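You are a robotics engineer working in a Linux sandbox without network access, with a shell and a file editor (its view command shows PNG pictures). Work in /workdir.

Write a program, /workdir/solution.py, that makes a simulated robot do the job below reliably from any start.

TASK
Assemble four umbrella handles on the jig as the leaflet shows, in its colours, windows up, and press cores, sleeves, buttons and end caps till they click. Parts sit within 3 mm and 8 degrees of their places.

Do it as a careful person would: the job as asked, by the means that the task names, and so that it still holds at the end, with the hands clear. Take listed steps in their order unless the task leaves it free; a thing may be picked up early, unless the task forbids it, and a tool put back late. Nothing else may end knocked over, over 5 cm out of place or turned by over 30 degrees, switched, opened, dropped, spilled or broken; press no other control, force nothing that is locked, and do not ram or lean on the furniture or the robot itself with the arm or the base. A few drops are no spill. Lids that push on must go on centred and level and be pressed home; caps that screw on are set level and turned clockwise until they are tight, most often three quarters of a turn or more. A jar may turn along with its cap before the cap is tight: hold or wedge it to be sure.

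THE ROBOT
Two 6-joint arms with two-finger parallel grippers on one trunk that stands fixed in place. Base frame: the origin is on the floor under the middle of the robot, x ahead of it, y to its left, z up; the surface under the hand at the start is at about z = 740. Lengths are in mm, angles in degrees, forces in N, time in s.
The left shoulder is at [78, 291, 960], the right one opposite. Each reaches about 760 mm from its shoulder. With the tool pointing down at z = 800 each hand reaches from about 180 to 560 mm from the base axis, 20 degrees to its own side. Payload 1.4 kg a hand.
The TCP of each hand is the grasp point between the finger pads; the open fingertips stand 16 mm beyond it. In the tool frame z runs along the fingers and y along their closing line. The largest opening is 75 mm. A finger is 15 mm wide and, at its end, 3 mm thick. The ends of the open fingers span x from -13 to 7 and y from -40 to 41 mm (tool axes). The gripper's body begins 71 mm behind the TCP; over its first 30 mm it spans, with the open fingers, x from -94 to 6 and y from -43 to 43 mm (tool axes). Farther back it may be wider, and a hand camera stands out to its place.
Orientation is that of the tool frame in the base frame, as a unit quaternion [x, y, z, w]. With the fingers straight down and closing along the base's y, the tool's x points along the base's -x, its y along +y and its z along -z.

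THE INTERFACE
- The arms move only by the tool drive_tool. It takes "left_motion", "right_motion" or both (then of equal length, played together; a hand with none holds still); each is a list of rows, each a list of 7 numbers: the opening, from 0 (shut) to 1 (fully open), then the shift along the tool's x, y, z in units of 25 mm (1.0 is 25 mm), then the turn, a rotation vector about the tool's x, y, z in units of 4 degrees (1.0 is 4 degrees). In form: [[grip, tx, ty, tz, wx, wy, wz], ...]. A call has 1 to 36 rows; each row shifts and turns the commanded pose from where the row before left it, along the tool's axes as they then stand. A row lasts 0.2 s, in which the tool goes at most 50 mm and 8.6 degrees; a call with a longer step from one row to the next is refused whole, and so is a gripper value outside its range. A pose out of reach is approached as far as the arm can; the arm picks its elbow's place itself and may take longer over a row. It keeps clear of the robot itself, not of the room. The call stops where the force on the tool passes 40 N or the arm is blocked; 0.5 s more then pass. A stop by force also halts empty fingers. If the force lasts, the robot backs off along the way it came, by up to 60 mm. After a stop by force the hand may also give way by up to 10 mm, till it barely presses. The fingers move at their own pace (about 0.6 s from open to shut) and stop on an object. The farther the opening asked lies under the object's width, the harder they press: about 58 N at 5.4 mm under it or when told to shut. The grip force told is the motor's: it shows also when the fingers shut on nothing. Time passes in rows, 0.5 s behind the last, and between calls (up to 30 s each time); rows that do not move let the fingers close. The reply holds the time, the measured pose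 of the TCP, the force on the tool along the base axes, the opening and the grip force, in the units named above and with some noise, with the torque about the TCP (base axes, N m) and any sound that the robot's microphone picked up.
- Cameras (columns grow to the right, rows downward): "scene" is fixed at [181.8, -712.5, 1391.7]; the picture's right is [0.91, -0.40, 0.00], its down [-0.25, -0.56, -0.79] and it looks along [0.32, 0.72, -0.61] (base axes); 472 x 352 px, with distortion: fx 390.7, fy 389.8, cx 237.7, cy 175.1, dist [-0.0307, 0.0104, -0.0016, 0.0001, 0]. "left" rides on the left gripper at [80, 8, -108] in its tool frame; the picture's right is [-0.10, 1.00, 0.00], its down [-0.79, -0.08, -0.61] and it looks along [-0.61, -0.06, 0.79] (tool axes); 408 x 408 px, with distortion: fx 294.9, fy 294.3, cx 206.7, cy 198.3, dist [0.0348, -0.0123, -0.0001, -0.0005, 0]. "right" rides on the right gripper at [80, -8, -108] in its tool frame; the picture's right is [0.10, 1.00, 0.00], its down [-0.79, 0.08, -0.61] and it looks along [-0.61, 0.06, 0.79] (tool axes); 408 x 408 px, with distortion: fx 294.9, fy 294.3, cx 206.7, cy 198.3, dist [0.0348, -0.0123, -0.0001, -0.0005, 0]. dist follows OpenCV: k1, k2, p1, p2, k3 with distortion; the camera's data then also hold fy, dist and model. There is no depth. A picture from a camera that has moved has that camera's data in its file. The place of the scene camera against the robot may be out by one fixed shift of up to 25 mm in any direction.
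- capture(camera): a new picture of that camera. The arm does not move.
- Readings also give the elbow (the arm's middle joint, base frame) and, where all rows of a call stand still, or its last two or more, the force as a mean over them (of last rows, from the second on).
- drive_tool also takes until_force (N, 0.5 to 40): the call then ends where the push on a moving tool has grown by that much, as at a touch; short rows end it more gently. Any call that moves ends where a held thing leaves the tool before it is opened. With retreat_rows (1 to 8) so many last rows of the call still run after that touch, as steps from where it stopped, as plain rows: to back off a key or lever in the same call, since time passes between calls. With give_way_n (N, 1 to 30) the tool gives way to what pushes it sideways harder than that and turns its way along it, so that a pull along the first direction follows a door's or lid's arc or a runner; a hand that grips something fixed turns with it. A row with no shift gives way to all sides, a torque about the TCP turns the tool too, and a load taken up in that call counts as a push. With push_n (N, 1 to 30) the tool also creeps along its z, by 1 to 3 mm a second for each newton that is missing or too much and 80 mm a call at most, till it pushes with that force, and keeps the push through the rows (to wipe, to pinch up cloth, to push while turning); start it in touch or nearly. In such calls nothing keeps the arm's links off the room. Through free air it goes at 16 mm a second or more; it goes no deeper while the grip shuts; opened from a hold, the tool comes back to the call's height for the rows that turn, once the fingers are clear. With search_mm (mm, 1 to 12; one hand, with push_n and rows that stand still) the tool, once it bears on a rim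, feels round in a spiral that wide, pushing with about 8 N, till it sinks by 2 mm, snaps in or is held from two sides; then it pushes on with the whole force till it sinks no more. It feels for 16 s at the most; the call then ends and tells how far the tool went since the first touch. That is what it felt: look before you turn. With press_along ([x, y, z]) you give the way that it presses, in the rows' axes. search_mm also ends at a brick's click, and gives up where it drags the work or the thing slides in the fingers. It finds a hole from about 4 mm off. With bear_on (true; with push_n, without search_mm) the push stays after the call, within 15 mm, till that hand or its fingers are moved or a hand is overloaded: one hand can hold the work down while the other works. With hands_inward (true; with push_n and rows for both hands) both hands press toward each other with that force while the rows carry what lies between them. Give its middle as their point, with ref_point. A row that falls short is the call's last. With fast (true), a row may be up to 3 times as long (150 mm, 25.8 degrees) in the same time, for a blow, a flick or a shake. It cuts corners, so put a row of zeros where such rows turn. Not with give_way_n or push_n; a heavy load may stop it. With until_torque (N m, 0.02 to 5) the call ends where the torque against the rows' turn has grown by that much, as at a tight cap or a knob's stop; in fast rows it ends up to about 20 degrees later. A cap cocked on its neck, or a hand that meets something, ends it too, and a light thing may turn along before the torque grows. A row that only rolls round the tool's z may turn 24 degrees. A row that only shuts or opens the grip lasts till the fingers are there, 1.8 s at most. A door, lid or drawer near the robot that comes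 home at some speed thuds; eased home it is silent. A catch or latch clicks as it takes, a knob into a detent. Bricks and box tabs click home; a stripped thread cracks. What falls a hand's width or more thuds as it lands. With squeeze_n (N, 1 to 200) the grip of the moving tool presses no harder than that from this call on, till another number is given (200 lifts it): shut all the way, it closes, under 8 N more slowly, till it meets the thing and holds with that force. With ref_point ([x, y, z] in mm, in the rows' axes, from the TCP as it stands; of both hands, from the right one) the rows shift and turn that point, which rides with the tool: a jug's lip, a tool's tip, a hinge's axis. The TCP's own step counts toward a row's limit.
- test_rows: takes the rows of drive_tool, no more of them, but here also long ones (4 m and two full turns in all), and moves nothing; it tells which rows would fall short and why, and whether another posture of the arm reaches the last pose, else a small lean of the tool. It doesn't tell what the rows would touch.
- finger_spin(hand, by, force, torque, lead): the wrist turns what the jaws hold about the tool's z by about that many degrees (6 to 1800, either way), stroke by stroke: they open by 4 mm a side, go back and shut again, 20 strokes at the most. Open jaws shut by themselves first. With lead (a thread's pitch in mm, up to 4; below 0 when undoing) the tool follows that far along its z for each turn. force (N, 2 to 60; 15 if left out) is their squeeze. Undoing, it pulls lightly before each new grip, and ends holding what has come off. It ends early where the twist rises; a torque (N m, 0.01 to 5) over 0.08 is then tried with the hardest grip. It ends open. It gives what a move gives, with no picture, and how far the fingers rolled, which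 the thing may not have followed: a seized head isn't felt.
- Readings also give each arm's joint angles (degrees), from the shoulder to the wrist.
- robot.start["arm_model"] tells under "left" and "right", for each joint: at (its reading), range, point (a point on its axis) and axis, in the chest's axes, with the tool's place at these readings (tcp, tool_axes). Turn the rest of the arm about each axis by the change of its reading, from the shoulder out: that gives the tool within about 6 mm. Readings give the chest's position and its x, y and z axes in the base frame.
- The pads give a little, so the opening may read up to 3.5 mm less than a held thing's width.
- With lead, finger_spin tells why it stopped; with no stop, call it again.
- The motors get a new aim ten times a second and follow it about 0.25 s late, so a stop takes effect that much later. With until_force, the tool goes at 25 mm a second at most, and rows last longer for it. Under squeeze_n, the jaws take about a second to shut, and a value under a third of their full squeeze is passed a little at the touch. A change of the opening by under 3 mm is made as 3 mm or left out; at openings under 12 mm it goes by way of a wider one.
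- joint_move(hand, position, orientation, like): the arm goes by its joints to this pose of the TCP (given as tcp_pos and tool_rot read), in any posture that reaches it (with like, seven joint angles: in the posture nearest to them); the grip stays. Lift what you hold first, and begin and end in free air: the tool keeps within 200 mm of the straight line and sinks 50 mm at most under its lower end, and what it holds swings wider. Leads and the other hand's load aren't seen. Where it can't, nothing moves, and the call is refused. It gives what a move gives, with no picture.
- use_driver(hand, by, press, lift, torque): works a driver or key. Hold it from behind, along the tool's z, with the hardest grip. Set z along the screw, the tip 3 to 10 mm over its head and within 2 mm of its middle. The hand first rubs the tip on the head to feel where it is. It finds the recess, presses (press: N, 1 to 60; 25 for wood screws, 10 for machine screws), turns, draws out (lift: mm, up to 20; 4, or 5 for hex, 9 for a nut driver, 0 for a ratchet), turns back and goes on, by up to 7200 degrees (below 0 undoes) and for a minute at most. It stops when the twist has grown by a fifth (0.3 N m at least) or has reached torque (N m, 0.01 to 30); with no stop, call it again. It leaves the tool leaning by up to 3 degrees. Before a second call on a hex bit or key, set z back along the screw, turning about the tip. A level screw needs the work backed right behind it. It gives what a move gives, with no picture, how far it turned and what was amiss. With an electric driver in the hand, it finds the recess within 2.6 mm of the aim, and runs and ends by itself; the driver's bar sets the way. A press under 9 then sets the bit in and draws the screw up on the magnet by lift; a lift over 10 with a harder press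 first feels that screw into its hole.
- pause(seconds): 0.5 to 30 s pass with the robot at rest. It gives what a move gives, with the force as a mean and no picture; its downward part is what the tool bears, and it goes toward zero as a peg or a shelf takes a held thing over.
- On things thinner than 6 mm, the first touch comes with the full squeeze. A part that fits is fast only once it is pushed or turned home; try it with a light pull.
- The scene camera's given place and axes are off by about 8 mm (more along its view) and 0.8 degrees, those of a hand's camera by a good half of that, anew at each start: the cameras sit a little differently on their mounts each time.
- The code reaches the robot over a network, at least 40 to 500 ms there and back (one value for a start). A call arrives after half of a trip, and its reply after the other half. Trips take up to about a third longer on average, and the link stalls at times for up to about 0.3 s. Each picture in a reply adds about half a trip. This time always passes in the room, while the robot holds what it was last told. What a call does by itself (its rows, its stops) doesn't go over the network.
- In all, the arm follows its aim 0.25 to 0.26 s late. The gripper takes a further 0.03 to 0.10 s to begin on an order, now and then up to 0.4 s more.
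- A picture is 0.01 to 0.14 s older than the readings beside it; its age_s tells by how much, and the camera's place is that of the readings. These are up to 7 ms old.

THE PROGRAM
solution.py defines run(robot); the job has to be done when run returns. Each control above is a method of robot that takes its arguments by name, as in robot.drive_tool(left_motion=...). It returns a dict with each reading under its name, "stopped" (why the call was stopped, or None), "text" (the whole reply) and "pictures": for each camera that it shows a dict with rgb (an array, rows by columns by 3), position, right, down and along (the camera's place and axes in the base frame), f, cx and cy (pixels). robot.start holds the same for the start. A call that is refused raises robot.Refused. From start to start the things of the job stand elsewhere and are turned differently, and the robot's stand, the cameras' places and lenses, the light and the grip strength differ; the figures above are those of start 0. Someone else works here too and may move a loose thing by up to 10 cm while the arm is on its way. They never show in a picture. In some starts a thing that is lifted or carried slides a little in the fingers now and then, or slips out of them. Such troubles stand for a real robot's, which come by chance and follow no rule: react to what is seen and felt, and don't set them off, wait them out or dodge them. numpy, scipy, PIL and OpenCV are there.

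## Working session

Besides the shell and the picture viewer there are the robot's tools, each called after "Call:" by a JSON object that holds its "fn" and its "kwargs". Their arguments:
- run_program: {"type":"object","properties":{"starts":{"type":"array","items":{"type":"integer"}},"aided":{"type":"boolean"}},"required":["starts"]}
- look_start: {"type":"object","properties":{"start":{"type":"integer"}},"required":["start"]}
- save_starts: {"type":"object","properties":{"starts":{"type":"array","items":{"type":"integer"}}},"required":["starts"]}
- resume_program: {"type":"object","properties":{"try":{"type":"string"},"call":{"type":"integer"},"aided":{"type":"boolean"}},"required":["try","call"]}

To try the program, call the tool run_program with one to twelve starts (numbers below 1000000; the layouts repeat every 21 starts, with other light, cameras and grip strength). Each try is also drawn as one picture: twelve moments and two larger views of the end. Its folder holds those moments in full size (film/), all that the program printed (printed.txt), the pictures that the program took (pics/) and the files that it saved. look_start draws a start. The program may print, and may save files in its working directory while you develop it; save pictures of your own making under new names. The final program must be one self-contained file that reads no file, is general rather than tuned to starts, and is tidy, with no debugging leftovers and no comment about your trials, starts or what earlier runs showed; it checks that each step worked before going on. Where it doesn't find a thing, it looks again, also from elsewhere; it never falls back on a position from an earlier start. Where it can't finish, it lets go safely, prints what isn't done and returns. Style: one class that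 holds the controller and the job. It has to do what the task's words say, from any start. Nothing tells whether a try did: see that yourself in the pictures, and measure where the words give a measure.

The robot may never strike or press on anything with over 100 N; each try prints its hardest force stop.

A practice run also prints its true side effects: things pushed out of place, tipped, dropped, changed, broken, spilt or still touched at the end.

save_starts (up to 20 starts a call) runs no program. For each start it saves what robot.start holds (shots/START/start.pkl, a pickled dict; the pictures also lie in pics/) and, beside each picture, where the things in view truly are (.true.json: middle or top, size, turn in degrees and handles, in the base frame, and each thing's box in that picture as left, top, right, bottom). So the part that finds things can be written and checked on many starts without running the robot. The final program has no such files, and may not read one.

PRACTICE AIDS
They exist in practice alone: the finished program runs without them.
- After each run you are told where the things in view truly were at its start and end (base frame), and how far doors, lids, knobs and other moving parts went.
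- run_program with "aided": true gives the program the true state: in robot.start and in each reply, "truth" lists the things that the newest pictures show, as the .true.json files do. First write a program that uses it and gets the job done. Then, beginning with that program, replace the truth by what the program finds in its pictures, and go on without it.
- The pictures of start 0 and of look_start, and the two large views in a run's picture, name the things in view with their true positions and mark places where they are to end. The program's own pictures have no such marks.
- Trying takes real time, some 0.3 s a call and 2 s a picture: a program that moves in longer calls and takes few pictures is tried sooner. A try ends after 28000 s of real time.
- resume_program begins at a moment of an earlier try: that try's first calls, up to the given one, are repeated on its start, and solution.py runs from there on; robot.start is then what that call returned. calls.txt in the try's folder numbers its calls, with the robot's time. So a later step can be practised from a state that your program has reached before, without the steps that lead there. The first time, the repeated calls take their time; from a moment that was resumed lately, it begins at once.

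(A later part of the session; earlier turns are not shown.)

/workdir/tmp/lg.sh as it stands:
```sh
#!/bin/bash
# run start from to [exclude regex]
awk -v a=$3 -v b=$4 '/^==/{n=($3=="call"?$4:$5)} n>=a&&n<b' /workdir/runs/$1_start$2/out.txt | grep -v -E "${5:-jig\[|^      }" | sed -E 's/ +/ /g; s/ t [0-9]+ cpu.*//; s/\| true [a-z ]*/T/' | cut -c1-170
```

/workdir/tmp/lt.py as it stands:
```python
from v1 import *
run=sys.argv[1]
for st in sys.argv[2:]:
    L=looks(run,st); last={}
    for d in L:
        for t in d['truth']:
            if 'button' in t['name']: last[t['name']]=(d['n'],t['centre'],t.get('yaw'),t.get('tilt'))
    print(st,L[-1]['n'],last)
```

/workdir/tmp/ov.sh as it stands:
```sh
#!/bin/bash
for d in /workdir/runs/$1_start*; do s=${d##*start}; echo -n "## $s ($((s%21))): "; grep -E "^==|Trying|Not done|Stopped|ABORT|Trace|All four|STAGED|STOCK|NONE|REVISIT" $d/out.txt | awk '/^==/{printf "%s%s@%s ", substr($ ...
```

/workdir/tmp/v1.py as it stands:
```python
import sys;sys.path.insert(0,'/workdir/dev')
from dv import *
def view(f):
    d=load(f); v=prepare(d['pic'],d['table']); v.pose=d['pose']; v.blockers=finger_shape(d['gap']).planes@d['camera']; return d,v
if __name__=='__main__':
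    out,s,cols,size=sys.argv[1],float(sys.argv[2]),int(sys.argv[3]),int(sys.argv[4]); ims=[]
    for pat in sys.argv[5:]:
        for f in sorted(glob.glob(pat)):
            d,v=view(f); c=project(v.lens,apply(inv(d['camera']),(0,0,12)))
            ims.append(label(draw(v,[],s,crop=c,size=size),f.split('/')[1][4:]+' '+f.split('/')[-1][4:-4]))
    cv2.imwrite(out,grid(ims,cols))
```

Call:
{"fn": "run_program", "kwargs": {"starts": [1261,1263,1264,1265,1266,1268,1270,1271,1273,1278,1279,1280], "aided": true}}

```text
start 1261: the program ran to its end; ended at 1801 s after 1070 calls; force stops 0; side effects: none; picture: runs/073_start1261/film.png
truly, at the start (base frame, mm): beige catch middle [588.0, -144.0, 753.0], turned 40.0 degrees; beige catch middle [533.0, -87.0, 753.0], turned 83.0 degrees; beige catch middle [398.0, -38.0, 753.0], turned -128.0 degrees; beige catch middle [402.0, 122.0, 753.0], turned -38.0 degrees; sprung core middle [360.0, -104.0, 767.0], turned -179.0 degrees; sprung core middle [361.0, -166.0, 767.0], turned -179.0 degrees; sprung core middle [362.0, -228.0, 767.0], turned -179.0 degrees; sprung core middle [363.0, -290.0, 767.0], turned -179.0 degrees; black grip sleeve middle [365.0, 267.0, 770.0], turned -178.0 degrees; blue grip sleeve middle [361.0, 391.0, 770.0], turned -178.0 degrees; pink grip sleeve middle [363.0, 329.0, 770.0], turned -178.0 degrees; teal grip sleeve middle [367.0, 205.0, 770.0], turned -178.0 degrees; white button middle [296.0, -248.0, 744.0], turned 32.0 degrees; black button middle [571.0, 228.0, 744.0], turned -100.0 degrees; yellow button middle [571.0, -297.0, 744.0], turned 143.0 degrees; end cap middle [520.0, 375.0, 770.0], turned -152.0 degrees
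truly, at the end (base frame, mm): black grip sleeve middle [468.0, 240.0, 782.0], turned 102.0 degrees; blue grip sleeve middle [468.0, 160.0, 782.0], turned -98.0 degrees; pink grip sleeve middle [468.0, 80.0, 782.0], turned -170.0 degrees; teal grip sleeve middle [468.0, 0.0, 782.0], turned -98.0 degrees; red button middle [494.0, 239.0, 803.0], turned 0.0 degrees; white button middle [494.0, 160.0, 803.0], turned 1.0 degrees; black button middle [495.0, 81.0, 803.0], turned -179.0 degrees; yellow button middle [495.0, 0.0, 803.0], turned -180.0 degrees; end cap middle [425.0, 240.0, 782.0], turned 91.0 degrees; end cap middle [425.0, 80.0, 782.0], turned 93.0 degrees; end cap middle [425.0, 160.0, 782.0], turned -90.0 degrees; end cap middle [425.0, 0.0, 782.0], turned -92.0 degrees; core holder middle [362.0, -197.0, 750.0], turned -89.0 degrees; sleeve holder middle [366.0, 298.0, 747.0], turned -88.0 degrees; ring holder middle [470.0, -190.0, 751.0], turned -90.0 degrees; cap holder middle [522.0, 406.0, 749.0], turned -95.0 degrees

start 1263: the program ran to its end; ended at 1647 s after 1112 calls; force stops 0; side effects: none; picture: runs/073_start1263/film.png
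truly, at the start (base frame, mm): beige catch middle [382.0, -437.0, 753.0], turned -85.0 degrees; beige catch middle [486.0, -165.0, 753.0], turned 92.0 degrees; beige catch middle [287.0, -27.0, 753.0], turned 81.0 degrees; beige catch middle [378.0, -124.0, 753.0], turned 81.0 degrees; sprung core middle [309.0, -106.0, 767.0], turned 175.0 degrees; sprung core middle [303.0, -168.0, 767.0], turned 175.0 degrees; sprung core middle [297.0, -230.0, 767.0], turned 175.0 degrees; sprung core middle [291.0, -291.0, 767.0], turned 175.0 degrees; black grip sleeve middle [277.0, 247.0, 770.0], turned -178.0 degrees; blue grip sleeve middle [273.0, 371.0, 770.0], turned -178.0 degrees; pink grip sleeve middle [275.0, 309.0, 770.0], turned -178.0 degrees; teal grip sleeve middle [279.0, 185.0, 770.0], turned -178.0 degrees; red button middle [440.0, -94.0, 752.0], turned -6.0 degrees; white button middle [525.0, -135.0, 744.0], turned 97.0 degrees; black button middle [211.0, -330.0, 744.0], turned 62.0 degrees; yellow button middle [511.0, -423.0, 744.0], turned 164.0 degrees
truly, at the end (base frame, mm): black grip sleeve middle [418.0, 140.0, 782.0], turned 170.0 degrees; blue grip sleeve middle [418.0, 60.0, 782.0], turned 94.0 degrees; pink grip sleeve middle [418.0, -20.0, 782.0], turned -97.0 degrees; teal grip sleeve middle [418.0, -100.0, 782.0], turned -97.0 degrees; red button middle [444.0, 141.0, 803.0], turned 0.0 degrees; white button middle [445.0, 61.0, 803.0], turned 0.0 degrees; black button middle [444.0, -21.0, 803.0], turned 0.0 degrees; yellow button middle [445.0, -99.0, 803.0], turned -180.0 degrees; end cap middle [375.0, -20.0, 782.0], turned 95.0 degrees; end cap middle [375.0, 140.0, 782.0], turned 110.0 degrees; end cap middle [375.0, 60.0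, 782.0], turned 94.0 degrees; end cap middle [375.0, -100.0, 782.0], turned 104.0 degrees; core holder middle [301.0, -200.0, 750.0], turned -95.0 degrees; sleeve holder middle [278.0, 278.0, 747.0], turned -88.0 degrees; ring holder middle [420.0, -290.0, 751.0], turned -90.0 degrees; cap holder middle [536.0, 262.0, 749.0], turned -85.0 degrees

start 1264: the program ran to its end; ended at 1866 s after 1304 calls; force stops 0; side effects: none; picture: runs/073_start1264/film.png
truly, at the start (base frame, mm): beige catch middle [548.0, -164.0, 753.0], turned 136.0 degrees; beige catch middle [387.0, 60.0, 753.0], turned 89.0 degrees; beige catch middle [381.0, 100.0, 753.0], turned -85.0 degrees; beige catch middle [417.0, -142.0, 753.0], turned -119.0 degrees; sprung core middle [319.0, -155.0, 767.0], turned 175.0 degrees; sprung core middle [314.0, -217.0, 767.0], turned 175.0 degrees; sprung core middle [309.0, -278.0, 767.0], turned 175.0 degrees; sprung core middle [304.0, -340.0, 767.0], turned 175.0 degrees; black grip sleeve middle [344.0, 269.0, 770.0], turned -165.0 degrees; blue grip sleeve middle [312.0, 389.0, 770.0], turned -165.0 degrees; pink grip sleeve middle [328.0, 329.0, 770.0], turned -165.0 degrees; teal grip sleeve middle [360.0, 209.0, 770.0], turned -165.0 degrees; red button middle [525.0, -363.0, 746.0], turned -176.0 degrees; white button middle [288.0, -401.0, 744.0], turned 178.0 degrees; black button middle [512.0, -63.0, 752.0], turned -27.0 degrees; yellow button middle [460.0, -263.0, 754.0], turned 58.0 degrees
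truly, at the end (base frame, mm): black grip sleeve middle [468.0, 140.0, 782.0], turned 105.0 degrees; blue grip sleeve middle [468.0, 60.0, 782.0], turned -95.0 degrees; pink grip sleeve middle [468.0, -20.0, 782.0], turned -153.0 degrees; teal grip sleeve middle [468.0, -100.0, 782.0], turned 93.0 degrees; red button middle [495.0, 141.0, 803.0], turned -180.0 degrees; white button middle [495.0, 59.0, 803.0], turned 179.0 degrees; black button middle [494.0, -21.0, 803.0], turned -180.0 degrees; yellow button middle [493.0, -98.0, 803.0], turned -1.0 degrees; end cap middle [425.0, 60.0, 782.0], turned 104.0 degrees; end cap middle [425.0, -100.0, 782.0], turned 97.0 degrees; end cap middle [425.0, -20.0, 782.0], turned -100.0 degrees; end cap middle [425.0, 140.0, 782.0], turned -107.0 degrees; core holder middle [312.0, -247.0, 750.0], turned -95.0 degrees; sleeve holder middle [338.0, 300.0, 747.0], turned -75.0 degrees; ring holder middle [463.0, -325.0, 751.0], turned -89.0 degrees; cap holder middle [510.0, 318.0, 749.0], turned -93.0 degrees

start 1265: the program ran to its end; ended at 1649 s after 1163 calls; force stops 0; side effects: none; picture: runs/073_start1265/film.png
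truly, at the start (base frame, mm): beige catch middle [516.0, -522.0, 753.0], turned 135.0 degrees; beige catch middle [381.0, 54.0, 753.0], turned -46.0 degrees; beige catch middle [278.0, -174.0, 753.0], turned -102.0 degrees; beige catch middle [283.0, -345.0, 753.0], turned -145.0 degrees; sprung core middle [359.0, -197.0, 767.0], turned 180.0 degrees; sprung core middle [359.0, -259.0, 767.0], turned -180.0 degrees; sprung core middle [359.0, -321.0, 767.0], turned 180.0 degrees; sprung core middle [359.0, -383.0, 767.0], turned 180.0 degrees; black grip sleeve middle [346.0, 309.0, 770.0], turned 175.0 degrees; blue grip sleeve middle [356.0, 433.0, 770.0], turned 175.0 degrees; pink grip sleeve middle [351.0, 371.0, 770.0], turned 175.0 degrees; teal grip sleeve middle [341.0, 248.0, 770.0], turned 175.0 degrees; red button middle [477.0, -400.0, 754.0], turned -56.0 degrees; white button middle [320.0, -132.0, 744.0], turned -139.0 degrees; black button middle [256.0, -261.0, 744.0], turned -48.0 degrees; yellow button middle [566.0, -299.0, 744.0], turned -36.0 degrees
truly, at the end (base frame, mm): black grip sleeve middle [468.0, 140.0, 782.0], turned -94.0 degrees; blue grip sleeve middle [468.0, 60.0, 782.0], turned 96.0 degrees; pink grip sleeve middle [468.0, -20.0, 782.0], turned -93.0 degrees; teal grip sleeve middle [468.0, -100.0, 782.0], turned 105.0 degrees; red button middle [495.0, 139.0, 803.0], turned 0.0 degrees; white button middle [495.0, 60.0, 803.0], turned -1.0 degrees; black button middle [494.0, -21.0, 803.0], turned 0.0 degrees; yellow button middle [495.0, -101.0, 803.0], turned 0.0 degrees; end cap middle [425.0, 140.0, 782.0], turned -93.0 degrees; end cap middle [425.0, -100.0, 782.0], turned -130.0 degrees; end cap middle [425.0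, -20.0, 782.0], turned -92.0 degrees; end cap middle [425.0, 60.0, 782.0], turned 118.0 degrees; core holder middle [360.0, -290.0, 750.0], turned -90.0 degrees; ring holder middle [479.0, -293.0, 751.0], turned -91.0 degrees; sleeve holder middle [351.0, 340.0, 747.0], turned -95.0 degrees; cap holder middle [475.0, 325.0, 749.0], turned -80.0 degrees

start 1266: the program ran to its end; ended at 1658 s after 1076 calls; force stops 0; side effects: none; picture: runs/073_start1266/film.png
truly, at the start (base frame, mm): beige catch middle [285.0, -432.0, 753.0], turned 160.0 degrees; beige catch middle [614.0, -215.0, 753.0], turned 101.0 degrees; beige catch middle [350.0, 148.0, 753.0], turned 65.0 degrees; beige catch middle [242.0, -58.0, 753.0], turned 148.0 degrees; sprung core middle [320.0, -139.0, 767.0], turned -180.0 degrees; sprung core middle [320.0, -201.0, 767.0], turned -180.0 degrees; sprung core middle [320.0, -263.0, 767.0], turned -180.0 degrees; sprung core middle [320.0, -325.0, 767.0], turned -180.0 degrees; black grip sleeve middle [266.0, 342.0, 770.0], turned 174.0 degrees; blue grip sleeve middle [278.0, 465.0, 770.0], turned 174.0 degrees; pink grip sleeve middle [272.0, 404.0, 770.0], turned 174.0 degrees; teal grip sleeve middle [260.0, 280.0, 770.0], turned 174.0 degrees; white button middle [225.0, -133.0, 744.0], turned 170.0 degrees; black button middle [260.0, -10.0, 744.0], turned 13.0 degrees; yellow button middle [256.0, -351.0, 744.0], turned -152.0 degrees; end cap middle [429.0, 372.0, 770.0], turned -159.0 degrees
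truly, at the end (base frame, mm): black grip sleeve middle [418.0, 190.0, 782.0], turned -92.0 degrees; blue grip sleeve middle [418.0, 110.0, 782.0], turned -93.0 degrees; pink grip sleeve middle [418.0, 30.0, 782.0], turned -97.0 degrees; teal grip sleeve middle [418.0, -50.0, 782.0], turned -98.0 degrees; white button middle [444.0, 110.0, 803.0], turned -180.0 degrees; black button middle [444.0, 29.0, 803.0], turned -180.0 degrees; yellow button middle [444.0, -50.0, 803.0], turned 179.0 degrees; end cap middle [375.0, 30.0, 782.0], turned -93.0 degrees; end cap middle [375.0, -50.0, 782.0], turned -98.0 degrees; end cap middle [375.0, 110.0, 782.0], turned -128.0 degrees; core holder middle [321.0, -232.0, 750.0], turned -90.0 degrees; ring holder middle [420.0, -240.0, 751.0], turned -90.0 degrees; sleeve holder middle [271.0, 373.0, 747.0], turned -96.0 degrees; leaflet middle [671.0, 155.0, 873.0], turned -97.0 degrees; cap holder middle [435.0, 402.0, 749.0], turned -101.0 degrees

start 1268: the program ran to its end; ended at 2116 s after 1333 calls; force stops 0; side effects: none; picture: runs/073_start1268/film.png
truly, at the start (base frame, mm): beige catch middle [479.0, -80.0, 761.0], turned -69.0 degrees; beige catch middle [528.0, -258.0, 746.0], turned 30.0 degrees; beige catch middle [583.0, -8.0, 753.0], turned -94.0 degrees; beige catch middle [563.0, -411.0, 753.0], turned 110.0 degrees; sprung core middle [366.0, -205.0, 767.0], turned 162.0 degrees; sprung core middle [347.0, -264.0, 767.0], turned 162.0 degrees; sprung core middle [327.0, -323.0, 767.0], turned 162.0 degrees; sprung core middle [307.0, -381.0, 767.0], turned 162.0 degrees; black grip sleeve middle [347.0, 264.0, 770.0], turned 176.0 degrees; blue grip sleeve middle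 [355.0, 388.0, 770.0], turned 176.0 degrees; pink grip sleeve middle [351.0, 326.0, 770.0], turned 176.0 degrees; teal grip sleeve middle [343.0, 202.0, 770.0], turned 176.0 degrees; red button middle [528.0, -183.0, 744.0], turned 174.0 degrees; white button middle [428.0, -149.0, 744.0], turned 84.0 degrees; black button middle [577.0, -270.0, 744.0], turned 131.0 degrees; yellow button middle [421.0, -452.0, 744.0], turned -40.0 degrees
truly, at the end (base frame, mm): black grip sleeve middle [468.0, 140.0, 782.0], turned 117.0 degrees; blue grip sleeve middle [468.0, 60.0, 782.0], turned -96.0 degrees; pink grip sleeve middle [468.0, -20.0, 782.0], turned -93.0 degrees; teal grip sleeve middle [468.0, -100.0, 782.0], turned 99.0 degrees; red button middle [495.0, 140.0, 803.0], turned -180.0 degrees; white button middle [494.0, 59.0, 803.0], turned -178.0 degrees; black button middle [495.0, -20.0, 803.0], turned 180.0 degrees; yellow button middle [495.0, -99.0, 803.0], turned -1.0 degrees; end cap middle [425.0, 140.0, 782.0], turned -94.0 degrees; end cap middle [425.0, -20.0, 782.0], turned -94.0 degrees; end cap middle [425.0, 60.0, 782.0], turned 94.0 degrees; end cap middle [425.0, -100.0, 782.0], turned 99.0 degrees; core holder middle [338.0, -293.0, 750.0], turned -108.0 degrees; sleeve holder middle [351.0, 295.0, 747.0], turned -94.0 degrees; ring holder middle [470.0, -290.0, 751.0], turned -90.0 degrees; cap holder middle [566.0, 275.0, 749.0], turned -86.0 degrees

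start 1270: the program ran to its end; ended at 1852 s after 1175 calls; force stops 0; side effects: none; picture: runs/073_start1270/film.png
truly, at the start (base frame, mm): beige catch middle [274.0, -112.0, 753.0], turned -23.0 degrees; beige catch middle [359.0, 10.0, 753.0], turned -170.0 degrees; beige catch middle [269.0, -12.0, 753.0], turned -131.0 degrees; sprung core middle [359.0, -147.0, 767.0], turned -180.0 degrees; sprung core middle [359.0, -209.0, 767.0], turned 180.0 degrees; sprung core middle [359.0, -271.0, 767.0], turned -180.0 degrees; sprung core middle [359.0, -333.0, 767.0], turned -180.0 degrees; black grip sleeve middle [307.0, 282.0, 770.0], turned 179.0 degrees; blue grip sleeve middle [309.0, 406.0, 770.0], turned 179.0 degrees; pink grip sleeve middle [308.0, 344.0, 770.0], turned 179.0 degrees; teal grip sleeve middle [307.0, 220.0, 770.0], turned 179.0 degrees; red button middle [450.0, -393.0, 744.0], turned 118.0 degrees; white button middle [409.0, -175.0, 744.0], turned 31.0 degrees; black button middle [556.0, -207.0, 744.0], turned 166.0 degrees; yellow button middle [306.0, -226.0, 744.0], turned -19.0 degrees; end cap middle [492.0, 382.0, 770.0], turned -176.0 degrees
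truly, at the end (base frame, mm): black grip sleeve middle [468.0, 190.0, 782.0], turned 97.0 degrees; blue grip sleeve middle [468.0, 110.0, 782.0], turned -94.0 degrees; pink grip sleeve middle [468.0, 30.0, 782.0], turned 95.0 degrees; teal grip sleeve middle [468.0, -50.0, 782.0], turned -102.0 degrees; red button middle [495.0, 189.0, 803.0], turned 0.0 degrees; white button middle [495.0, 110.0, 803.0], turned 0.0 degrees; black button middle [495.0, 30.0, 803.0], turned -180.0 degrees; yellow button middle [494.0, -50.0, 803.0], turned 0.0 degrees; end cap middle [425.0, 30.0, 782.0], turned 99.0 degrees; end cap middle [425.0, 110.0, 782.0], turned 174.0 degrees; end cap middle [425.0, -50.0, 782.0], turned -108.0 degrees; end cap middle [425.0, 190.0, 782.0], turned 102.0 degrees; core holder middle [360.0, -240.0, 750.0], turned -90.0 degrees; sleeve holder middle [310.0, 313.0, 747.0], turned -91.0 degrees; ring holder middle [470.0, -240.0, 751.0], turned -90.0 degrees; cap holder middle [507.0, 409.0, 749.0], turned -119.0 degrees

start 1271: the program ran to its end; ended at 1888 s after 1205 calls; force stops 0; side effects: none; picture: runs/073_start1271/film.png
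truly, at the start (base frame, mm): beige catch middle [379.0, -39.0, 753.0], turned -162.0 degrees; beige catch middle [445.0, -53.0, 753.0], turned -90.0 degrees; beige catch middle [323.0, -248.0, 753.0], turned 164.0 degrees; beige catch middle [331.0, -26.0, 753.0], turned -180.0 degrees; sprung core middle [393.0, -134.0, 767.0], turned -175.0 degrees; sprung core middle [398.0, -196.0, 767.0], turned -175.0 degrees; sprung core middle [404.0, -258.0, 767.0], turned -175.0 degrees; sprung core middle [410.0, -319.0, 767.0], turned -175.0 degrees; black grip sleeve middle [365.0, 258.0, 770.0], turned 179.0 degrees; blue grip sleeve middle [366.0, 382.0, 770.0], turned 179.0 degrees; pink grip sleeve middle [365.0, 320.0, 770.0], turned 179.0 degrees; teal grip sleeve middle [364.0, 196.0, 770.0], turned 179.0 degrees; red button middle [573.0, -370.0, 744.0], turned 106.0 degrees; white button middle [633.0, -338.0, 744.0], turned -78.0 degrees; black button middle [330.0, 98.0, 744.0], turned -39.0 degrees; yellow button middle [485.0, -83.0, 744.0], turned 27.0 degrees
truly, at the end (base frame, mm): black grip sleeve middle [518.0, 190.0, 782.0], turned -96.0 degrees; blue grip sleeve middle [518.0, 110.0, 782.0], turned 131.0 degrees; pink grip sleeve middle [518.0, 30.0, 782.0], turned -94.0 degrees; teal grip sleeve middle [518.0, -50.0, 782.0], turned -92.0 degrees; red button middle [545.0, 190.0, 803.0], turned -179.0 degrees; white button middle [544.0, 110.0, 803.0], turned 0.0 degrees; black button middle [544.0, 30.0, 803.0], turned 0.0 degrees; yellow button middle [545.0, -52.0, 803.0], turned 180.0 degrees; end cap middle [475.0, 110.0, 782.0], turned 93.0 degrees; end cap middle [475.0, 190.0, 782.0], turned -98.0 degrees; end cap middle [475.0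, -50.0, 782.0], turned -96.0 degrees; end cap middle [475.0, 30.0, 782.0], turned -100.0 degrees; core holder middle [402.0, -227.0, 750.0], turned -85.0 degrees; sleeve holder middle [367.0, 289.0, 747.0], turned -91.0 degrees; ring holder middle [520.0, -240.0, 751.0], turned -90.0 degrees; cap holder middle [505.0, 404.0, 749.0], turned -96.0 degrees

start 1273: the program ran to its end; ended at 1673 s after 1152 calls; force stops 0; side effects: none; picture: runs/073_start1273/film.png
truly, at the start (base frame, mm): beige catch middle [231.0, -44.0, 753.0], turned 32.0 degrees; beige catch middle [275.0, 136.0, 753.0], turned -75.0 degrees; beige catch middle [451.0, 58.0, 761.0], turned -86.0 degrees; beige catch middle [376.0, -72.0, 753.0], turned -36.0 degrees; sprung core middle [306.0, -176.0, 767.0], turned 178.0 degrees; sprung core middle [304.0, -238.0, 767.0], turned 178.0 degrees; sprung core middle [302.0, -300.0, 767.0], turned 178.0 degrees; sprung core middle [299.0, -362.0, 767.0], turned 178.0 degrees; black grip sleeve middle [258.0, 292.0, 770.0], turned 175.0 degrees; pink grip sleeve middle [263.0, 353.0, 770.0], turned 175.0 degrees; teal grip sleeve middle [253.0, 230.0, 770.0], turned 175.0 degrees; red button middle [293.0, -417.0, 744.0], turned -84.0 degrees; white button middle [281.0, -91.0, 744.0], turned -91.0 degrees; black button middle [516.0, -312.0, 744.0], turned -38.0 degrees; yellow button middle [446.0, 140.0, 752.0], turned -21.0 degrees; end cap middle [490.0, 335.0, 770.0], turned -120.0 degrees
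truly, at the end (base frame, mm): black grip sleeve middle [418.0, 190.0, 782.0], turned -92.0 degrees; blue grip sleeve middle [418.0, 110.0, 782.0], turned -93.0 degrees; pink grip sleeve middle [418.0, 30.0, 782.0], turned 104.0 degrees; teal grip sleeve middle [418.0, -50.0, 782.0], turned -103.0 degrees; red button middle [444.0, 189.0, 803.0], turned 1.0 degrees; white button middle [444.0, 110.0, 803.0], turned -1.0 degrees; black button middle [445.0, 30.0, 803.0], turned -1.0 degrees; yellow button middle [445.0, -50.0, 803.0], turned 0.0 degrees; end cap middle [375.0, 30.0, 782.0], turned 98.0 degrees; end cap middle [375.0, 190.0, 782.0], turned -90.0 degrees; end cap middle [375.0, -50.0, 782.0], turned -106.0 degrees; end cap middle [375.0, 110.0, 782.0], turned -110.0 degrees; sleeve holder middle [263.0, 322.0, 747.0], turned -95.0 degrees; core holder middle [304.0, -268.0, 750.0], turned -92.0 degrees; ring holder middle [420.0, -240.0, 751.0], turned -90.0 degrees; cap holder middle [476.0, 362.0, 749.0], turned -63.0 degrees

start 1278: the program ran to its end; ended at 2072 s after 1182 calls; force stops 0; side effects: none; picture: runs/073_start1278/film.png
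truly, at the start (base frame, mm): beige catch middle [374.0, -1.0, 753.0], turned -146.0 degrees; beige catch middle [504.0, 10.0, 761.0], turned 133.0 degrees; beige catch middle [345.0, 62.0, 753.0], turned 130.0 degrees; beige catch middle [368.0, -427.0, 753.0], turned 106.0 degrees; sprung core middle [359.0, -147.0, 767.0], turned 180.0 degrees; sprung core middle [359.0, -209.0, 767.0], turned -180.0 degrees; sprung core middle [359.0, -271.0, 767.0], turned 180.0 degrees; sprung core middle [359.0, -333.0, 767.0], turned 180.0 degrees; black grip sleeve middle [316.0, 285.0, 770.0], turned 179.0 degrees; blue grip sleeve middle [318.0, 409.0, 770.0], turned 179.0 degrees; pink grip sleeve middle [317.0, 347.0, 770.0], turned 179.0 degrees; teal grip sleeve middle [315.0, 223.0, 770.0], turned 179.0 degrees; red button middle [292.0, -285.0, 744.0], turned 146.0 degrees; white button middle [572.0, -374.0, 744.0], turned -33.0 degrees; black button middle [459.0, -317.0, 754.0], turned -12.0 degrees; yellow button middle [560.0, -65.0, 744.0], turned -11.0 degrees
truly, at the end (base frame, mm): black grip sleeve middle [468.0, 190.0, 782.0], turned -93.0 degrees; blue grip sleeve middle [468.0, 110.0, 782.0], turned -97.0 degrees; pink grip sleeve middle [468.0, 30.0, 782.0], turned -93.0 degrees; teal grip sleeve middle [468.0, -50.0, 782.0], turned 94.0 degrees; red button middle [495.0, 189.0, 803.0], turned 0.0 degrees; white button middle [494.0, 110.0, 803.0], turned 1.0 degrees; black button middle [495.0, 30.0, 803.0], turned 0.0 degrees; yellow button middle [495.0, -49.0, 803.0], turned -180.0 degrees; end cap middle [425.0, 190.0, 782.0], turned -92.0 degrees; end cap middle [425.0, 110.0, 782.0], turned -95.0 degrees; end cap middle [425.0, -50.0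, 782.0], turned -111.0 degrees; end cap middle [425.0, 30.0, 782.0], turned 97.0 degrees; sleeve holder middle [319.0, 316.0, 747.0], turned -91.0 degrees; core holder middle [360.0, -241.0, 750.0], turned -90.0 degrees; ring holder middle [470.0, -248.0, 751.0], turned -96.0 degrees; cap holder middle [534.0, 396.0, 749.0], turned -123.0 degrees

start 1279: the program ran to its end; ended at 1825 s after 1162 calls; force stops 0; side effects: none; picture: runs/073_start1279/film.png
truly, at the start (base frame, mm): beige catch middle [443.0, -175.0, 751.0], turned 82.0 degrees; beige catch middle [487.0, 118.0, 761.0], turned 116.0 degrees; beige catch middle [629.0, -374.0, 753.0], turned 14.0 degrees; beige catch middle [397.0, 122.0, 753.0], turned 5.0 degrees; sprung core middle [346.0, -110.0, 767.0], turned -180.0 degrees; sprung core middle [346.0, -172.0, 767.0], turned -180.0 degrees; sprung core middle [347.0, -234.0, 767.0], turned -180.0 degrees; sprung core middle [347.0, -296.0, 767.0], turned -180.0 degrees; black grip sleeve middle [349.0, 391.0, 770.0], turned 172.0 degrees; blue grip sleeve middle [365.0, 514.0, 770.0], turned 172.0 degrees; pink grip sleeve middle [357.0, 452.0, 770.0], turned 172.0 degrees; teal grip sleeve middle [340.0, 329.0, 770.0], turned 172.0 degrees; red button middle [316.0, 18.0, 744.0], turned -128.0 degrees; white button middle [378.0, -378.0, 744.0], turned 36.0 degrees; black button middle [459.0, 29.0, 752.0], turned 143.0 degrees; yellow button middle [259.0, -56.0, 744.0], turned -48.0 degrees
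truly, at the end (base frame, mm): black grip sleeve middle [468.0, 240.0, 782.0], turned -115.0 degrees; blue grip sleeve middle [468.0, 160.0, 782.0], turned 105.0 degrees; pink grip sleeve middle [468.0, 80.0, 782.0], turned -97.0 degrees; teal grip sleeve middle [468.0, 0.0, 782.0], turned 92.0 degrees; red button middle [494.0, 241.0, 803.0], turned -1.0 degrees; white button middle [495.0, 161.0, 803.0], turned 0.0 degrees; black button middle [495.0, 79.0, 803.0], turned -180.0 degrees; yellow button middle [495.0, -1.0, 803.0], turned -180.0 degrees; end cap middle [425.0, 80.0, 782.0], turned -99.0 degrees; end cap middle [425.0, 240.0, 782.0], turned -103.0 degrees; end cap middle [425.0, 160.0, 782.0], turned 103.0 degrees; end cap middle [425.0, 0.0, 782.0], turned -98.0 degrees; core holder middle [348.0, -203.0, 750.0], turned -90.0 degrees; sleeve holder middle [355.0, 421.0, 747.0], turned -98.0 degrees; cap holder middle [564.0, 357.0, 749.0], turned -70.0 degrees; ring holder middle [558.0, -166.0, 751.0], turned -88.0 degrees

start 1280: the program ran to its end; ended at 2156 s after 1247 calls; force stops 0; side effects: none; picture: runs/073_start1280/film.png
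truly, at the start (base frame, mm): beige catch middle [498.0, -201.0, 746.0], turned -151.0 degrees; beige catch middle [206.0, -164.0, 753.0], turned -126.0 degrees; beige catch middle [437.0, 109.0, 761.0], turned -59.0 degrees; beige catch middle [575.0, 3.0, 753.0], turned -50.0 degrees; sprung core middle [309.0, -147.0, 767.0], turned 180.0 degrees; sprung core middle [309.0, -209.0, 767.0], turned -180.0 degrees; sprung core middle [309.0, -271.0, 767.0], turned 180.0 degrees; sprung core middle [309.0, -333.0, 767.0], turned 180.0 degrees; black grip sleeve middle [281.0, 247.0, 770.0], turned -179.0 degrees; blue grip sleeve middle [279.0, 371.0, 770.0], turned -179.0 degrees; pink grip sleeve middle [280.0, 309.0, 770.0], turned -179.0 degrees; teal grip sleeve middle [281.0, 185.0, 770.0], turned -179.0 degrees; red button middle [297.0, -413.0, 744.0], turned 124.0 degrees; white button middle [273.0, 37.0, 744.0], turned 19.0 degrees; black button middle [299.0, -51.0, 744.0], turned 98.0 degrees; yellow button middle [251.0, -218.0, 744.0], turned -128.0 degrees
truly, at the end (base frame, mm): black grip sleeve middle [418.0, 190.0, 782.0], turned 102.0 degrees; blue grip sleeve middle [418.0, 110.0, 782.0], turned -97.0 degrees; pink grip sleeve middle [418.0, 30.0, 782.0], turned 110.0 degrees; teal grip sleeve middle [418.0, -50.0, 782.0], turned 136.0 degrees; red button middle [445.0, 191.0, 803.0], turned -180.0 degrees; white button middle [445.0, 111.0, 803.0], turned 0.0 degrees; black button middle [444.0, 29.0, 803.0], turned -180.0 degrees; yellow button middle [445.0, -51.0, 803.0], turned 180.0 degrees; end cap middle [375.0, 30.0, 782.0], turned -106.0 degrees; end cap middle [375.0, 190.0, 782.0], turned -90.0 degrees; end cap middle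 [375.0, 110.0, 782.0], turned -94.0 degrees; end cap middle [375.0, -50.0, 782.0], turned -93.0 degrees; core holder middle [310.0, -239.0, 750.0], turned -90.0 degrees; ring holder middle [454.0, -267.0, 751.0], turned -71.0 degrees; sleeve holder middle [282.0, 278.0, 747.0], turned -89.0 degrees
```

```bash
cd /workdir; bash tmp/ov.sh 073 | cut -c1-220; python tmp/lt.py 073 1266; grep -h "press\[" runs/073_start*/out.txt | grep "of 34.0" | awk '{print $2,$NF}' | sort | uniq -c; grep -h poke runs/073_start*/out.txt | sed -E 's/.*poke \[([^]]*)\].*/\1/' | python -c "
import sys,numpy as np
a=np.loadtxt(sys.stdin); print(len(a),a.mean(0),a.std(0),np.abs(a).max(0))"; grep -h "^== end" runs/073_start*/out.txt
```

```text
## 1261 (1): SURVEY cle@82 S S cor0@132 cor1@174 cor2@210 cor3@253 cat0@295 cat1@332 cat2@368 cat3@402 sle2@439 sle3@482 sle1@525 sle0@582 but0@621 but1@687 S but1@708 but2@763 [button is not where it was] but2@773 but3@
## 1263 (3): SURVEY cle@78 S S [fingers missed the button] cle@142 S cor0@165 cor1@210 cor2@250 cor3@290 cat0@327 cat1@372 cat2@413 cat3@449 sle1@479 sle2@521 sle3@565 sle0@615 but0@659 but1@722 but2@780 S but2@807 but3@
## 1264 (4): SURVEY cle@77 S cor0@105 cor1@151 cor2@193 cor3@232 cat0@267 cat1@300 cat2@336 cat3@394 sle0@474 sle1@514 sle2@557 [sleeve sits askew in the f] sle2@584 sle3@637 but0@678 S but0@701 S but0@813 S but0@838 but
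## 1265 (5): SURVEY cor0@82 [core sits askew in the fin] cor0@108 cor1@150 cor2@194 cor3@234 cat0@273 cat1@312 cat2@349 cat3@405 sle0@471 sle1@519 sle2@559 sle3@606 but0@655 [fingers do not get round t] but0@674 [fingers
## 1266 (6): SURVEY cor0@81 cor1@121 cor2@166 cor3@207 cat0@246 cat1@293 cat2@323 cat3@359 S cat3@380 sle0@414 sle1@484 sle2@527 sle3@572 but0@615 S but0@639 but1@700 but2@772 S but2@796 but3@859 cap0@921 cap1@960 cap2@9
## 1268 (8): SURVEY cle@82 S S cor0@128 cor1@168 cor2@210 cor3@252 cat0@291 cat1@327 cat2@371 cat3@417 S cat3@439 S cat3@461 sle1@493 sle2@540 sle3@581 sle0@621 but0@693 S but0@716 but1@782 S but1@808 but2@867 but3@939 S
## 1270 (10): SURVEY cle@76 S cle@86 [fingers missed the catch] cle@104 S cor0@133 cor1@175 cor2@218 cor3@259 cat0@298 S cat0@322 cat1@355 cat2@396 cat3@434 S cat3@457 sle1@491 sle2@531 sle3@579 sle0@625 but0@688 S but0@
## 1271 (11): SURVEY cle@77 S cor0@99 cor1@143 S cor1@166 cor2@207 cor3@253 cat0@290 cat1@322 cat2@368 cat3@406 sle1@449 sle2@491 sle3@531 sle0@575 but0@635 S but0@661 but1@722 S but1@749 but2@809 but3@873 S but3@966 S b
## 1273 (13): SURVEY cle@77 S S S cor0@146 [fingers do not get round t] cor0@166 cor1@211 cor2@255 cor3@296 cat0@338 cat1@386 cat2@417 cat3@466 sle1@502 sle2@546 sle3@595 sle0@637 but0@691 S but0@717 but1@777 but2@841 bu
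## 1278 (18): SURVEY cle@81 S S cor0@130 cor1@171 cor2@217 cor3@258 cat0@304 cat1@342 cat2@383 [catch is not where it was ] cat2@391 S cat2@416 cat3@456 sle1@496 sle2@541 [sleeve sits askew in the f] sle2@566 sle3@612 sl
## 1279 (19): SURVEY cle@74 S S cor0@119 cor1@156 cor2@207 cor3@251 cat0@291 cat1@342 cat2@382 cat3@428 S cat3@452 S cat3@474 sle0@508 sle1@556 sle2@598 sle3@640 but0@703 but1@771 S but1@793 but2@856 but3@920 cap0@993 ca
## 1280 (20): SURVEY cle@77 [arm met something on its w] cle@99 S cor0@130 cor1@171 cor2@213 cor3@255 cat0@292 S cat0@317 S cat0@342 cat1@373 cat2@420 S cat2@444 [fingers do not get round t] cat2@462 S cat2@485 cat3@534 
1266 1063 {'white button': (1028, [444.0, 110.0, 803.0], -180.0, 2), 'black button': (1063, [444.0, 29.0, 803.0], -180.0, 4), 'yellow button': (1063, [445.0, -50.0, 803.0], 179.0, 1), 'red button': (1001, [445.0, 189.0, 803.0], 0.0, 1)}
      7 False 8
      5 True 3
     15 True 4
     21 True 5
      7 True 6
55 [ 0.76309091 -0.29272727  0.91618182] [1.32068835 1.01362976 0.55380827] [3.23 2.35 1.87]
== end  call 1070 t 1801 cpu 72 MB 320
== end  call 1112 t 1647 cpu 75 MB 312
== end  call 1304 t 1866 cpu 107 MB 325
== end  call 1163 t 1649 cpu 76 MB 309
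== end  call 1076 t 1658 cpu 71 MB 309
== end  call 1333 t 2115 cpu 97 MB 308
== end  call 1175 t 1852 cpu 107 MB 315
== end  call 1205 t 1888 cpu 78 MB 314
== end  call 1152 t 1673 cpu 73 MB 311
== end  call 1182 t 2071 cpu 78 MB 310
== end  call 1162 t 1825 cpu 75 MB 311
== end  call 1247 t 2156 cpu 80 MB 309
```

```bash
cd /workdir; bash tmp/ov.sh 073 | sed -E 's/(## [0-9]+).* sle[0-9]@[0-9]+ but0/\1 but0/' | cut -c1-330; grep -B3 "False of 34" runs/073_start*/out.txt | grep poke | sed -E 's/ +/ /g' | cut -c1-150; grep -c "All four" runs/073_start*/out.txt | tr '\n' ' '
```

```text
## 1261 but0@621 but1@687 S but1@708 but2@763 [button is not where it was] but2@773 but3@839 cap0@909 cap1@951 cap2@988 cap3@1029 [All four handles are assem] end@1070 
## 1263 but0@659 but1@722 but2@780 S but2@807 but3@888 cap0@952 cap1@995 cap2@1031 cap3@1067 [All four handles are assem] end@1112 
## 1264 but0@678 S but0@701 S but0@813 S but0@838 but1@898 S but1@920 but2@980 but3@1046 S but3@1068 cap0@1132 cap1@1169 cap2@1215 cap3@1259 [All four handles are assem] end@1304 
## 1265 but0@655 [fingers do not get round t] but0@674 [fingers do not get round t] but0@692 S but0@713 but1@767 but2@827 [arm met something on its w] but2@841 S but2@865 but3@932 cap0@999 cap1@1042 cap2@1081 cap3@1121 [All four handles are assem] end@1163 
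## 1266 but0@615 S but0@639 but1@700 but2@772 S but2@796 but3@859 cap0@921 cap1@960 cap2@999 cap3@1039 [All four handles are assem] end@1076 
## 1268 but0@693 S but0@716 but1@782 S but1@808 but2@867 but3@939 S but3@961 S but3@983 S but3@1082 S but3@1103 cap0@1166 cap1@1212 cap2@1254 cap3@1290 [All four handles are assem] end@1333 
## 1270 but0@688 S but0@713 but1@774 [fingers do not get round t] but1@793 S but1@817 but2@878 [button is not where it was] but2@889 but3@951 cap0@1012 cap1@1052 cap2@1089 cap3@1130 [All four handles are assem] end@1175 
## 1271 but0@635 S but0@661 but1@722 S but1@749 but2@809 but3@873 S but3@966 S but3@989 cap0@1048 cap1@1091 cap2@1127 cap3@1164 [All four handles are assem] end@1205 
## 1273 but0@691 S but0@717 but1@777 but2@841 but3@912 cap0@985 cap1@1029 cap2@1069 cap3@1108 [All four handles are assem] end@1152 
## 1278 but0@719 S but0@742 but1@803 [fingers missed the button] but1@819 S but1@840 but2@902 but3@961 cap0@1028 cap1@1064 cap2@1099 cap3@1142 [All four handles are assem] end@1182 
## 1279 but0@703 but1@771 S but1@793 but2@856 but3@920 cap0@993 cap1@1041 cap2@1077 cap3@1123 [All four handles are assem] end@1162 
## 1280 but0@822 S but0@847 but1@904 but2@964 [button is not where it was] but2@976 but3@1030 cap0@1096 cap1@1133 cap2@1166 cap3@1204 [All four handles are assem] end@1247 
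runs/073_start1263/out.txt- poke [-2.28 -1.66 1.13] | true black button (443 -20 804) yaw 0.0 tilt 4 at [444.15 -20.69 808.03]
runs/073_start1264/out.txt- poke [ 1.62 -1.14 -0. ] | true red button (494 141 803) yaw 0.0 tilt 180 at [494.8 140.04 808.23]
runs/073_start1264/out.txt- poke [-1.16 0.18 -0.05] | true red button (493 141 803) yaw 0.0 tilt 180 at [494.79 140.05 808.23]
runs/073_start1268/out.txt- poke [-1.28 -1.88 0.23] | true yellow button (495 -101 803) yaw -180.0 tilt 180 at [ 495.48 -100.09 808.14]
runs/073_start1268/out.txt- poke [0.75 1.04 0.76] | true yellow button (495 -100 803) yaw -180.0 tilt 180 at [ 495.49 -100.08 808.14]
runs/073_start1271/out.txt- poke [-0.33 -0.25 -0.03] | true yellow button (545 -50 803) yaw -179.0 tilt 177 at [544.4 -51.28 808.17]
runs/073_start1271/out.txt- poke [0.99 0.57 0.06] | true yellow button (545 -51 803) yaw -179.0 tilt 177 at [544.4 -51.28 808.17]
runs/073_start1261/out.txt:1 runs/073_start1263/out.txt:1 runs/073_start1264/out.txt:1 runs/073_start1265/out.txt:1 runs/073_start1266/out.txt:1 runs/073_start1268/out.txt:1 runs/073_start1270/out.txt:1 runs/073_start1271/out.txt:1 runs/073_start1273/out.txt:1 runs/073_start1278/out.txt:1 runs/073_start1279/out.txt:1 runs/073_start1280/out.txt:1 
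```

```bash
cd /workdir; grep -A1 " ROLL -\?[0-9.]*$" runs/07[123]_start*/out.txt | grep -v "^--" | sed -E 's/runs\///; s/\/out.txt//; s/ +/ /g' | cut -c1-150; bash tmp/lg.sh 073 1265 80 130 'jig\[|^      |settle|slide|nudge|locate|floor|touch' | head -24
```

```text
072_start1051: ROLL 48.0
072_start1051- grip[514] gap 38.1 Q 0.53 [-0.2 0.25 0.32 48.15 -0.06 0.02] SLID
073_start1264: ROLL 48.0
073_start1264- grip[574] gap 38.4 Q 0.64 [-0.95 0.12 -0.11 48. -0.46 0.01] SLID
073_start1278: ROLL 45.0
073_start1278- grip[555] gap 38.4 Q 0.66 [-0.3 0.05 0.23 44.96 -0.33 0.04] SLID
== core 0 call 82
 inspect[82+5] black core (355 -196 767) yaw -0 tilt 1 s0.92 -> (365 -197 766) yaw -0 tilt 1 s0.65 T(359 -197 767) yaw 180.0 tilt 90
 pick[87] right cost 1.8 w 33.2 open 47.2 [ 1.7 0. 2.8 0. -42. 0. ] tool [ -1. -41. 0.]
 grip[98] gap 32.9 Q 0.57 [-1.94 -0.3 -0.4 0.25 -1.14 -0.06] 
 mount[98]
Trying again: the core sits askew in the fingers
 in mount < fit_part < persist call 98
== core 0 call 108
 inspect[108+5] black core (309 146 760) yaw 105 tilt 1 s0.65 -> (307 151 756) yaw 106 tilt 4 s0.80 T(307 153 757) yaw 105.0 tilt 90
 pick[113] right cost 2.3 w 33.2 open 47.2 [ 1.7 0. 2.8 0. -42. 0. ] tool [ 43. -29. 99.]
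 grip[126] gap 33.1 Q 0.63 [-0.45 -0.25 -0.31 0.24 -0.55 0.02] 
 mount[126]
 grip[128] gap 33.1 Q 0.62 [-0.45 -0.26 -0.2 0.2 -0.74 0.19] 
 grip[131] gap 33.1 Q 0.58 [-0.47 -0.27 -0.12 0.19 -0.43 0.26] 
 grip[133] gap 33.1 Q 0.55 [-0.36 -0.2 -0.1 0.14 -0.28 0.11] 
 grip[135] gap 33.1 Q 0.53 [-0.51 -0.24 -0.04 0.14 -0.36 0.12] 
 entered[137] [0. 0.25]
 [146] REPLY heard: snap
 press[147] True of 35.5 [ 1.74 -0.25 0.41] steps 7
 MOUNTED core 0 clicks 1
```

```bash
cd /workdir; bash tmp/lg.sh 073 1264 557 600 'jig\[|^      |settle|slide|nudge|floor|touch' | head -20;  bash tmp/lg.sh 073 1278 541 570 'jig\[|^      |settle|slide|nudge|floor|touch' | head -18; cat tmp/s2.py
```

```text
== sleeve 2 call 557
 inspect[557+4] pink sleeve (327 330 770) yaw 15 tilt 2 s1.03 -> (328 329 770) yaw 15 tilt 1 s0.99 T(328 329 770) yaw -171.0 tilt 90
 pick[561] left cost 0.1 w 39.3 open 53.3 [ -9.5 0. 5.6 0. -18. 0. ] tool [ 3. -17. 14.]
 locate[563] sleeve True [ 0.33 0.52 1.44 -0.43 0.72 0.03] T(328 329 770) yaw -171.0 tilt 90
 locate[565] sleeve True [-0.23 -0.01 0.03 0.09 -0.12 0.05] T(328 329 770) yaw -171.0 tilt 90
 locate[567] sleeve True [-0.3 -0.42 -0.22 0.05 -0.16 -0.06] T(328 329 770) yaw -171.0 tilt 90
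 ROLL 48.0
 grip[574] gap 38.4 Q 0.64 [-0.95 0.12 -0.11 48. -0.46 0.01] SLID
 mount[574]
Trying again: the sleeve sits askew in the fingers
 in mount < fit_part < persist call 574
== sleeve 2 call 584
 inspect[584+4] pink sleeve (418 387 762) yaw 105 tilt 8 s0.99 -> (434 388 760) yaw 106 tilt 7 s0.77 T(432 391 760) yaw -74.0 tilt 90
 pick[588] left cost 0.2 w 39.3 open 53.3 [ -9.5 0. 5.6 0. -18. 0. ] tool [ 22. -7. 104.]
 locate[590] sleeve True [ 2.05 0.53 1.19 -5.59 0.33 -0.19] T(432 391 760) yaw -74.0 tilt 90
 locate[592] sleeve True [ 0.46 -0.28 -0.48 -0.82 0.1 -0.09] T(432 391 760) yaw -74.0 tilt 90
 locate[594] sleeve True [ 0.44 -0.06 0.14 0.19 0.38 0.17] T(432 391 760) yaw -74.0 tilt 90
 grip[601] gap 38.4 Q 0.67 [ 0.46 0.15 -0.34 -0.2 -0.45 -0.03] 
 mount[601]
 grip[603] gap 38.4 Q 0.73 [ 0.22 0.15 -0.08 0.2 -0.18 -0.09] 
== sleeve 2 call 541
 inspect[541+4] pink sleeve (317 344 770) yaw -1 tilt 1 s1.07 -> (317 346 770) yaw -0 tilt 4 s1.00 T(317 347 770) yaw -179.0 tilt 90
 pick[545] left cost 0.2 w 39.3 open 53.3 [ -8.9 0. 6.1 0. -12. 0. ] tool [ -4. -12. 0.]
 locate[547] sleeve True [-1.5 0.28 0.34 3.42 1.39 -0.6 ] T(317 347 770) yaw -179.0 tilt 90
 locate[549] sleeve True [ 0.34 -0.5 0.39 0.31 0.26 0.16] T(317 347 770) yaw -179.0 tilt 90
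 locate[551] sleeve True [ 0.08 -0.18 -0.02 0.48 -0.01 0.04] T(317 347 770) yaw -179.0 tilt 90
 ROLL 45.0
 grip[555] gap 38.4 Q 0.66 [-0.3 0.05 0.23 44.96 -0.33 0.04] SLID
 mount[555]
Trying again: the sleeve sits askew in the fingers
 in mount < fit_part < persist call 555
== sleeve 2 call 566
 inspect[566+4] pink sleeve (416 442 762) yaw 60 tilt 6 s1.00 -> (430 434 760) yaw 61 tilt 1 s0.84 T(431 438 761) yaw 150.0 tilt 90
 pick[570] left cost 0.0 w 39.3 open 53.3 [ -8.9 0. 6.1 0. -12. 0. ] tool [ 5. -11. 60.]
 locate[572] sleeve True [ 3.31 1.5 1.39 -0.99 0.95 0.09] T(431 438 761) yaw 150.0 tilt 90
 locate[574] sleeve True [-0.48 -0.46 -0.39 0.24 -0.25 0.08] T(431 438 761) yaw 150.0 tilt 90
 locate[576] sleeve True [-0.65 -0.36 -0.39 0.38 -0.32 -0.07] T(431 438 761) yaw 150.0 tilt 90
 grip[581] gap 38.4 Q 0.65 [-0.19 0.06 -0.44 -0.02 -0.3 -0.18] 
from v1 import *
run,s=sys.argv[1],int(sys.argv[2]); L=looks(run,s); ims=[]
for a in sys.argv[3:]:
    n=min({d['n'] for d in L},key=lambda m:abs(m-int(a))); d=[d for d in L if d['n']==n][-1]
    ims.append(label(draw(lview(d),[],1),'%d %s'%(n,d['h'])))
cv2.imwrite('tmp/o.png',grid(ims,int(os.environ.get('COLS',3))))
```

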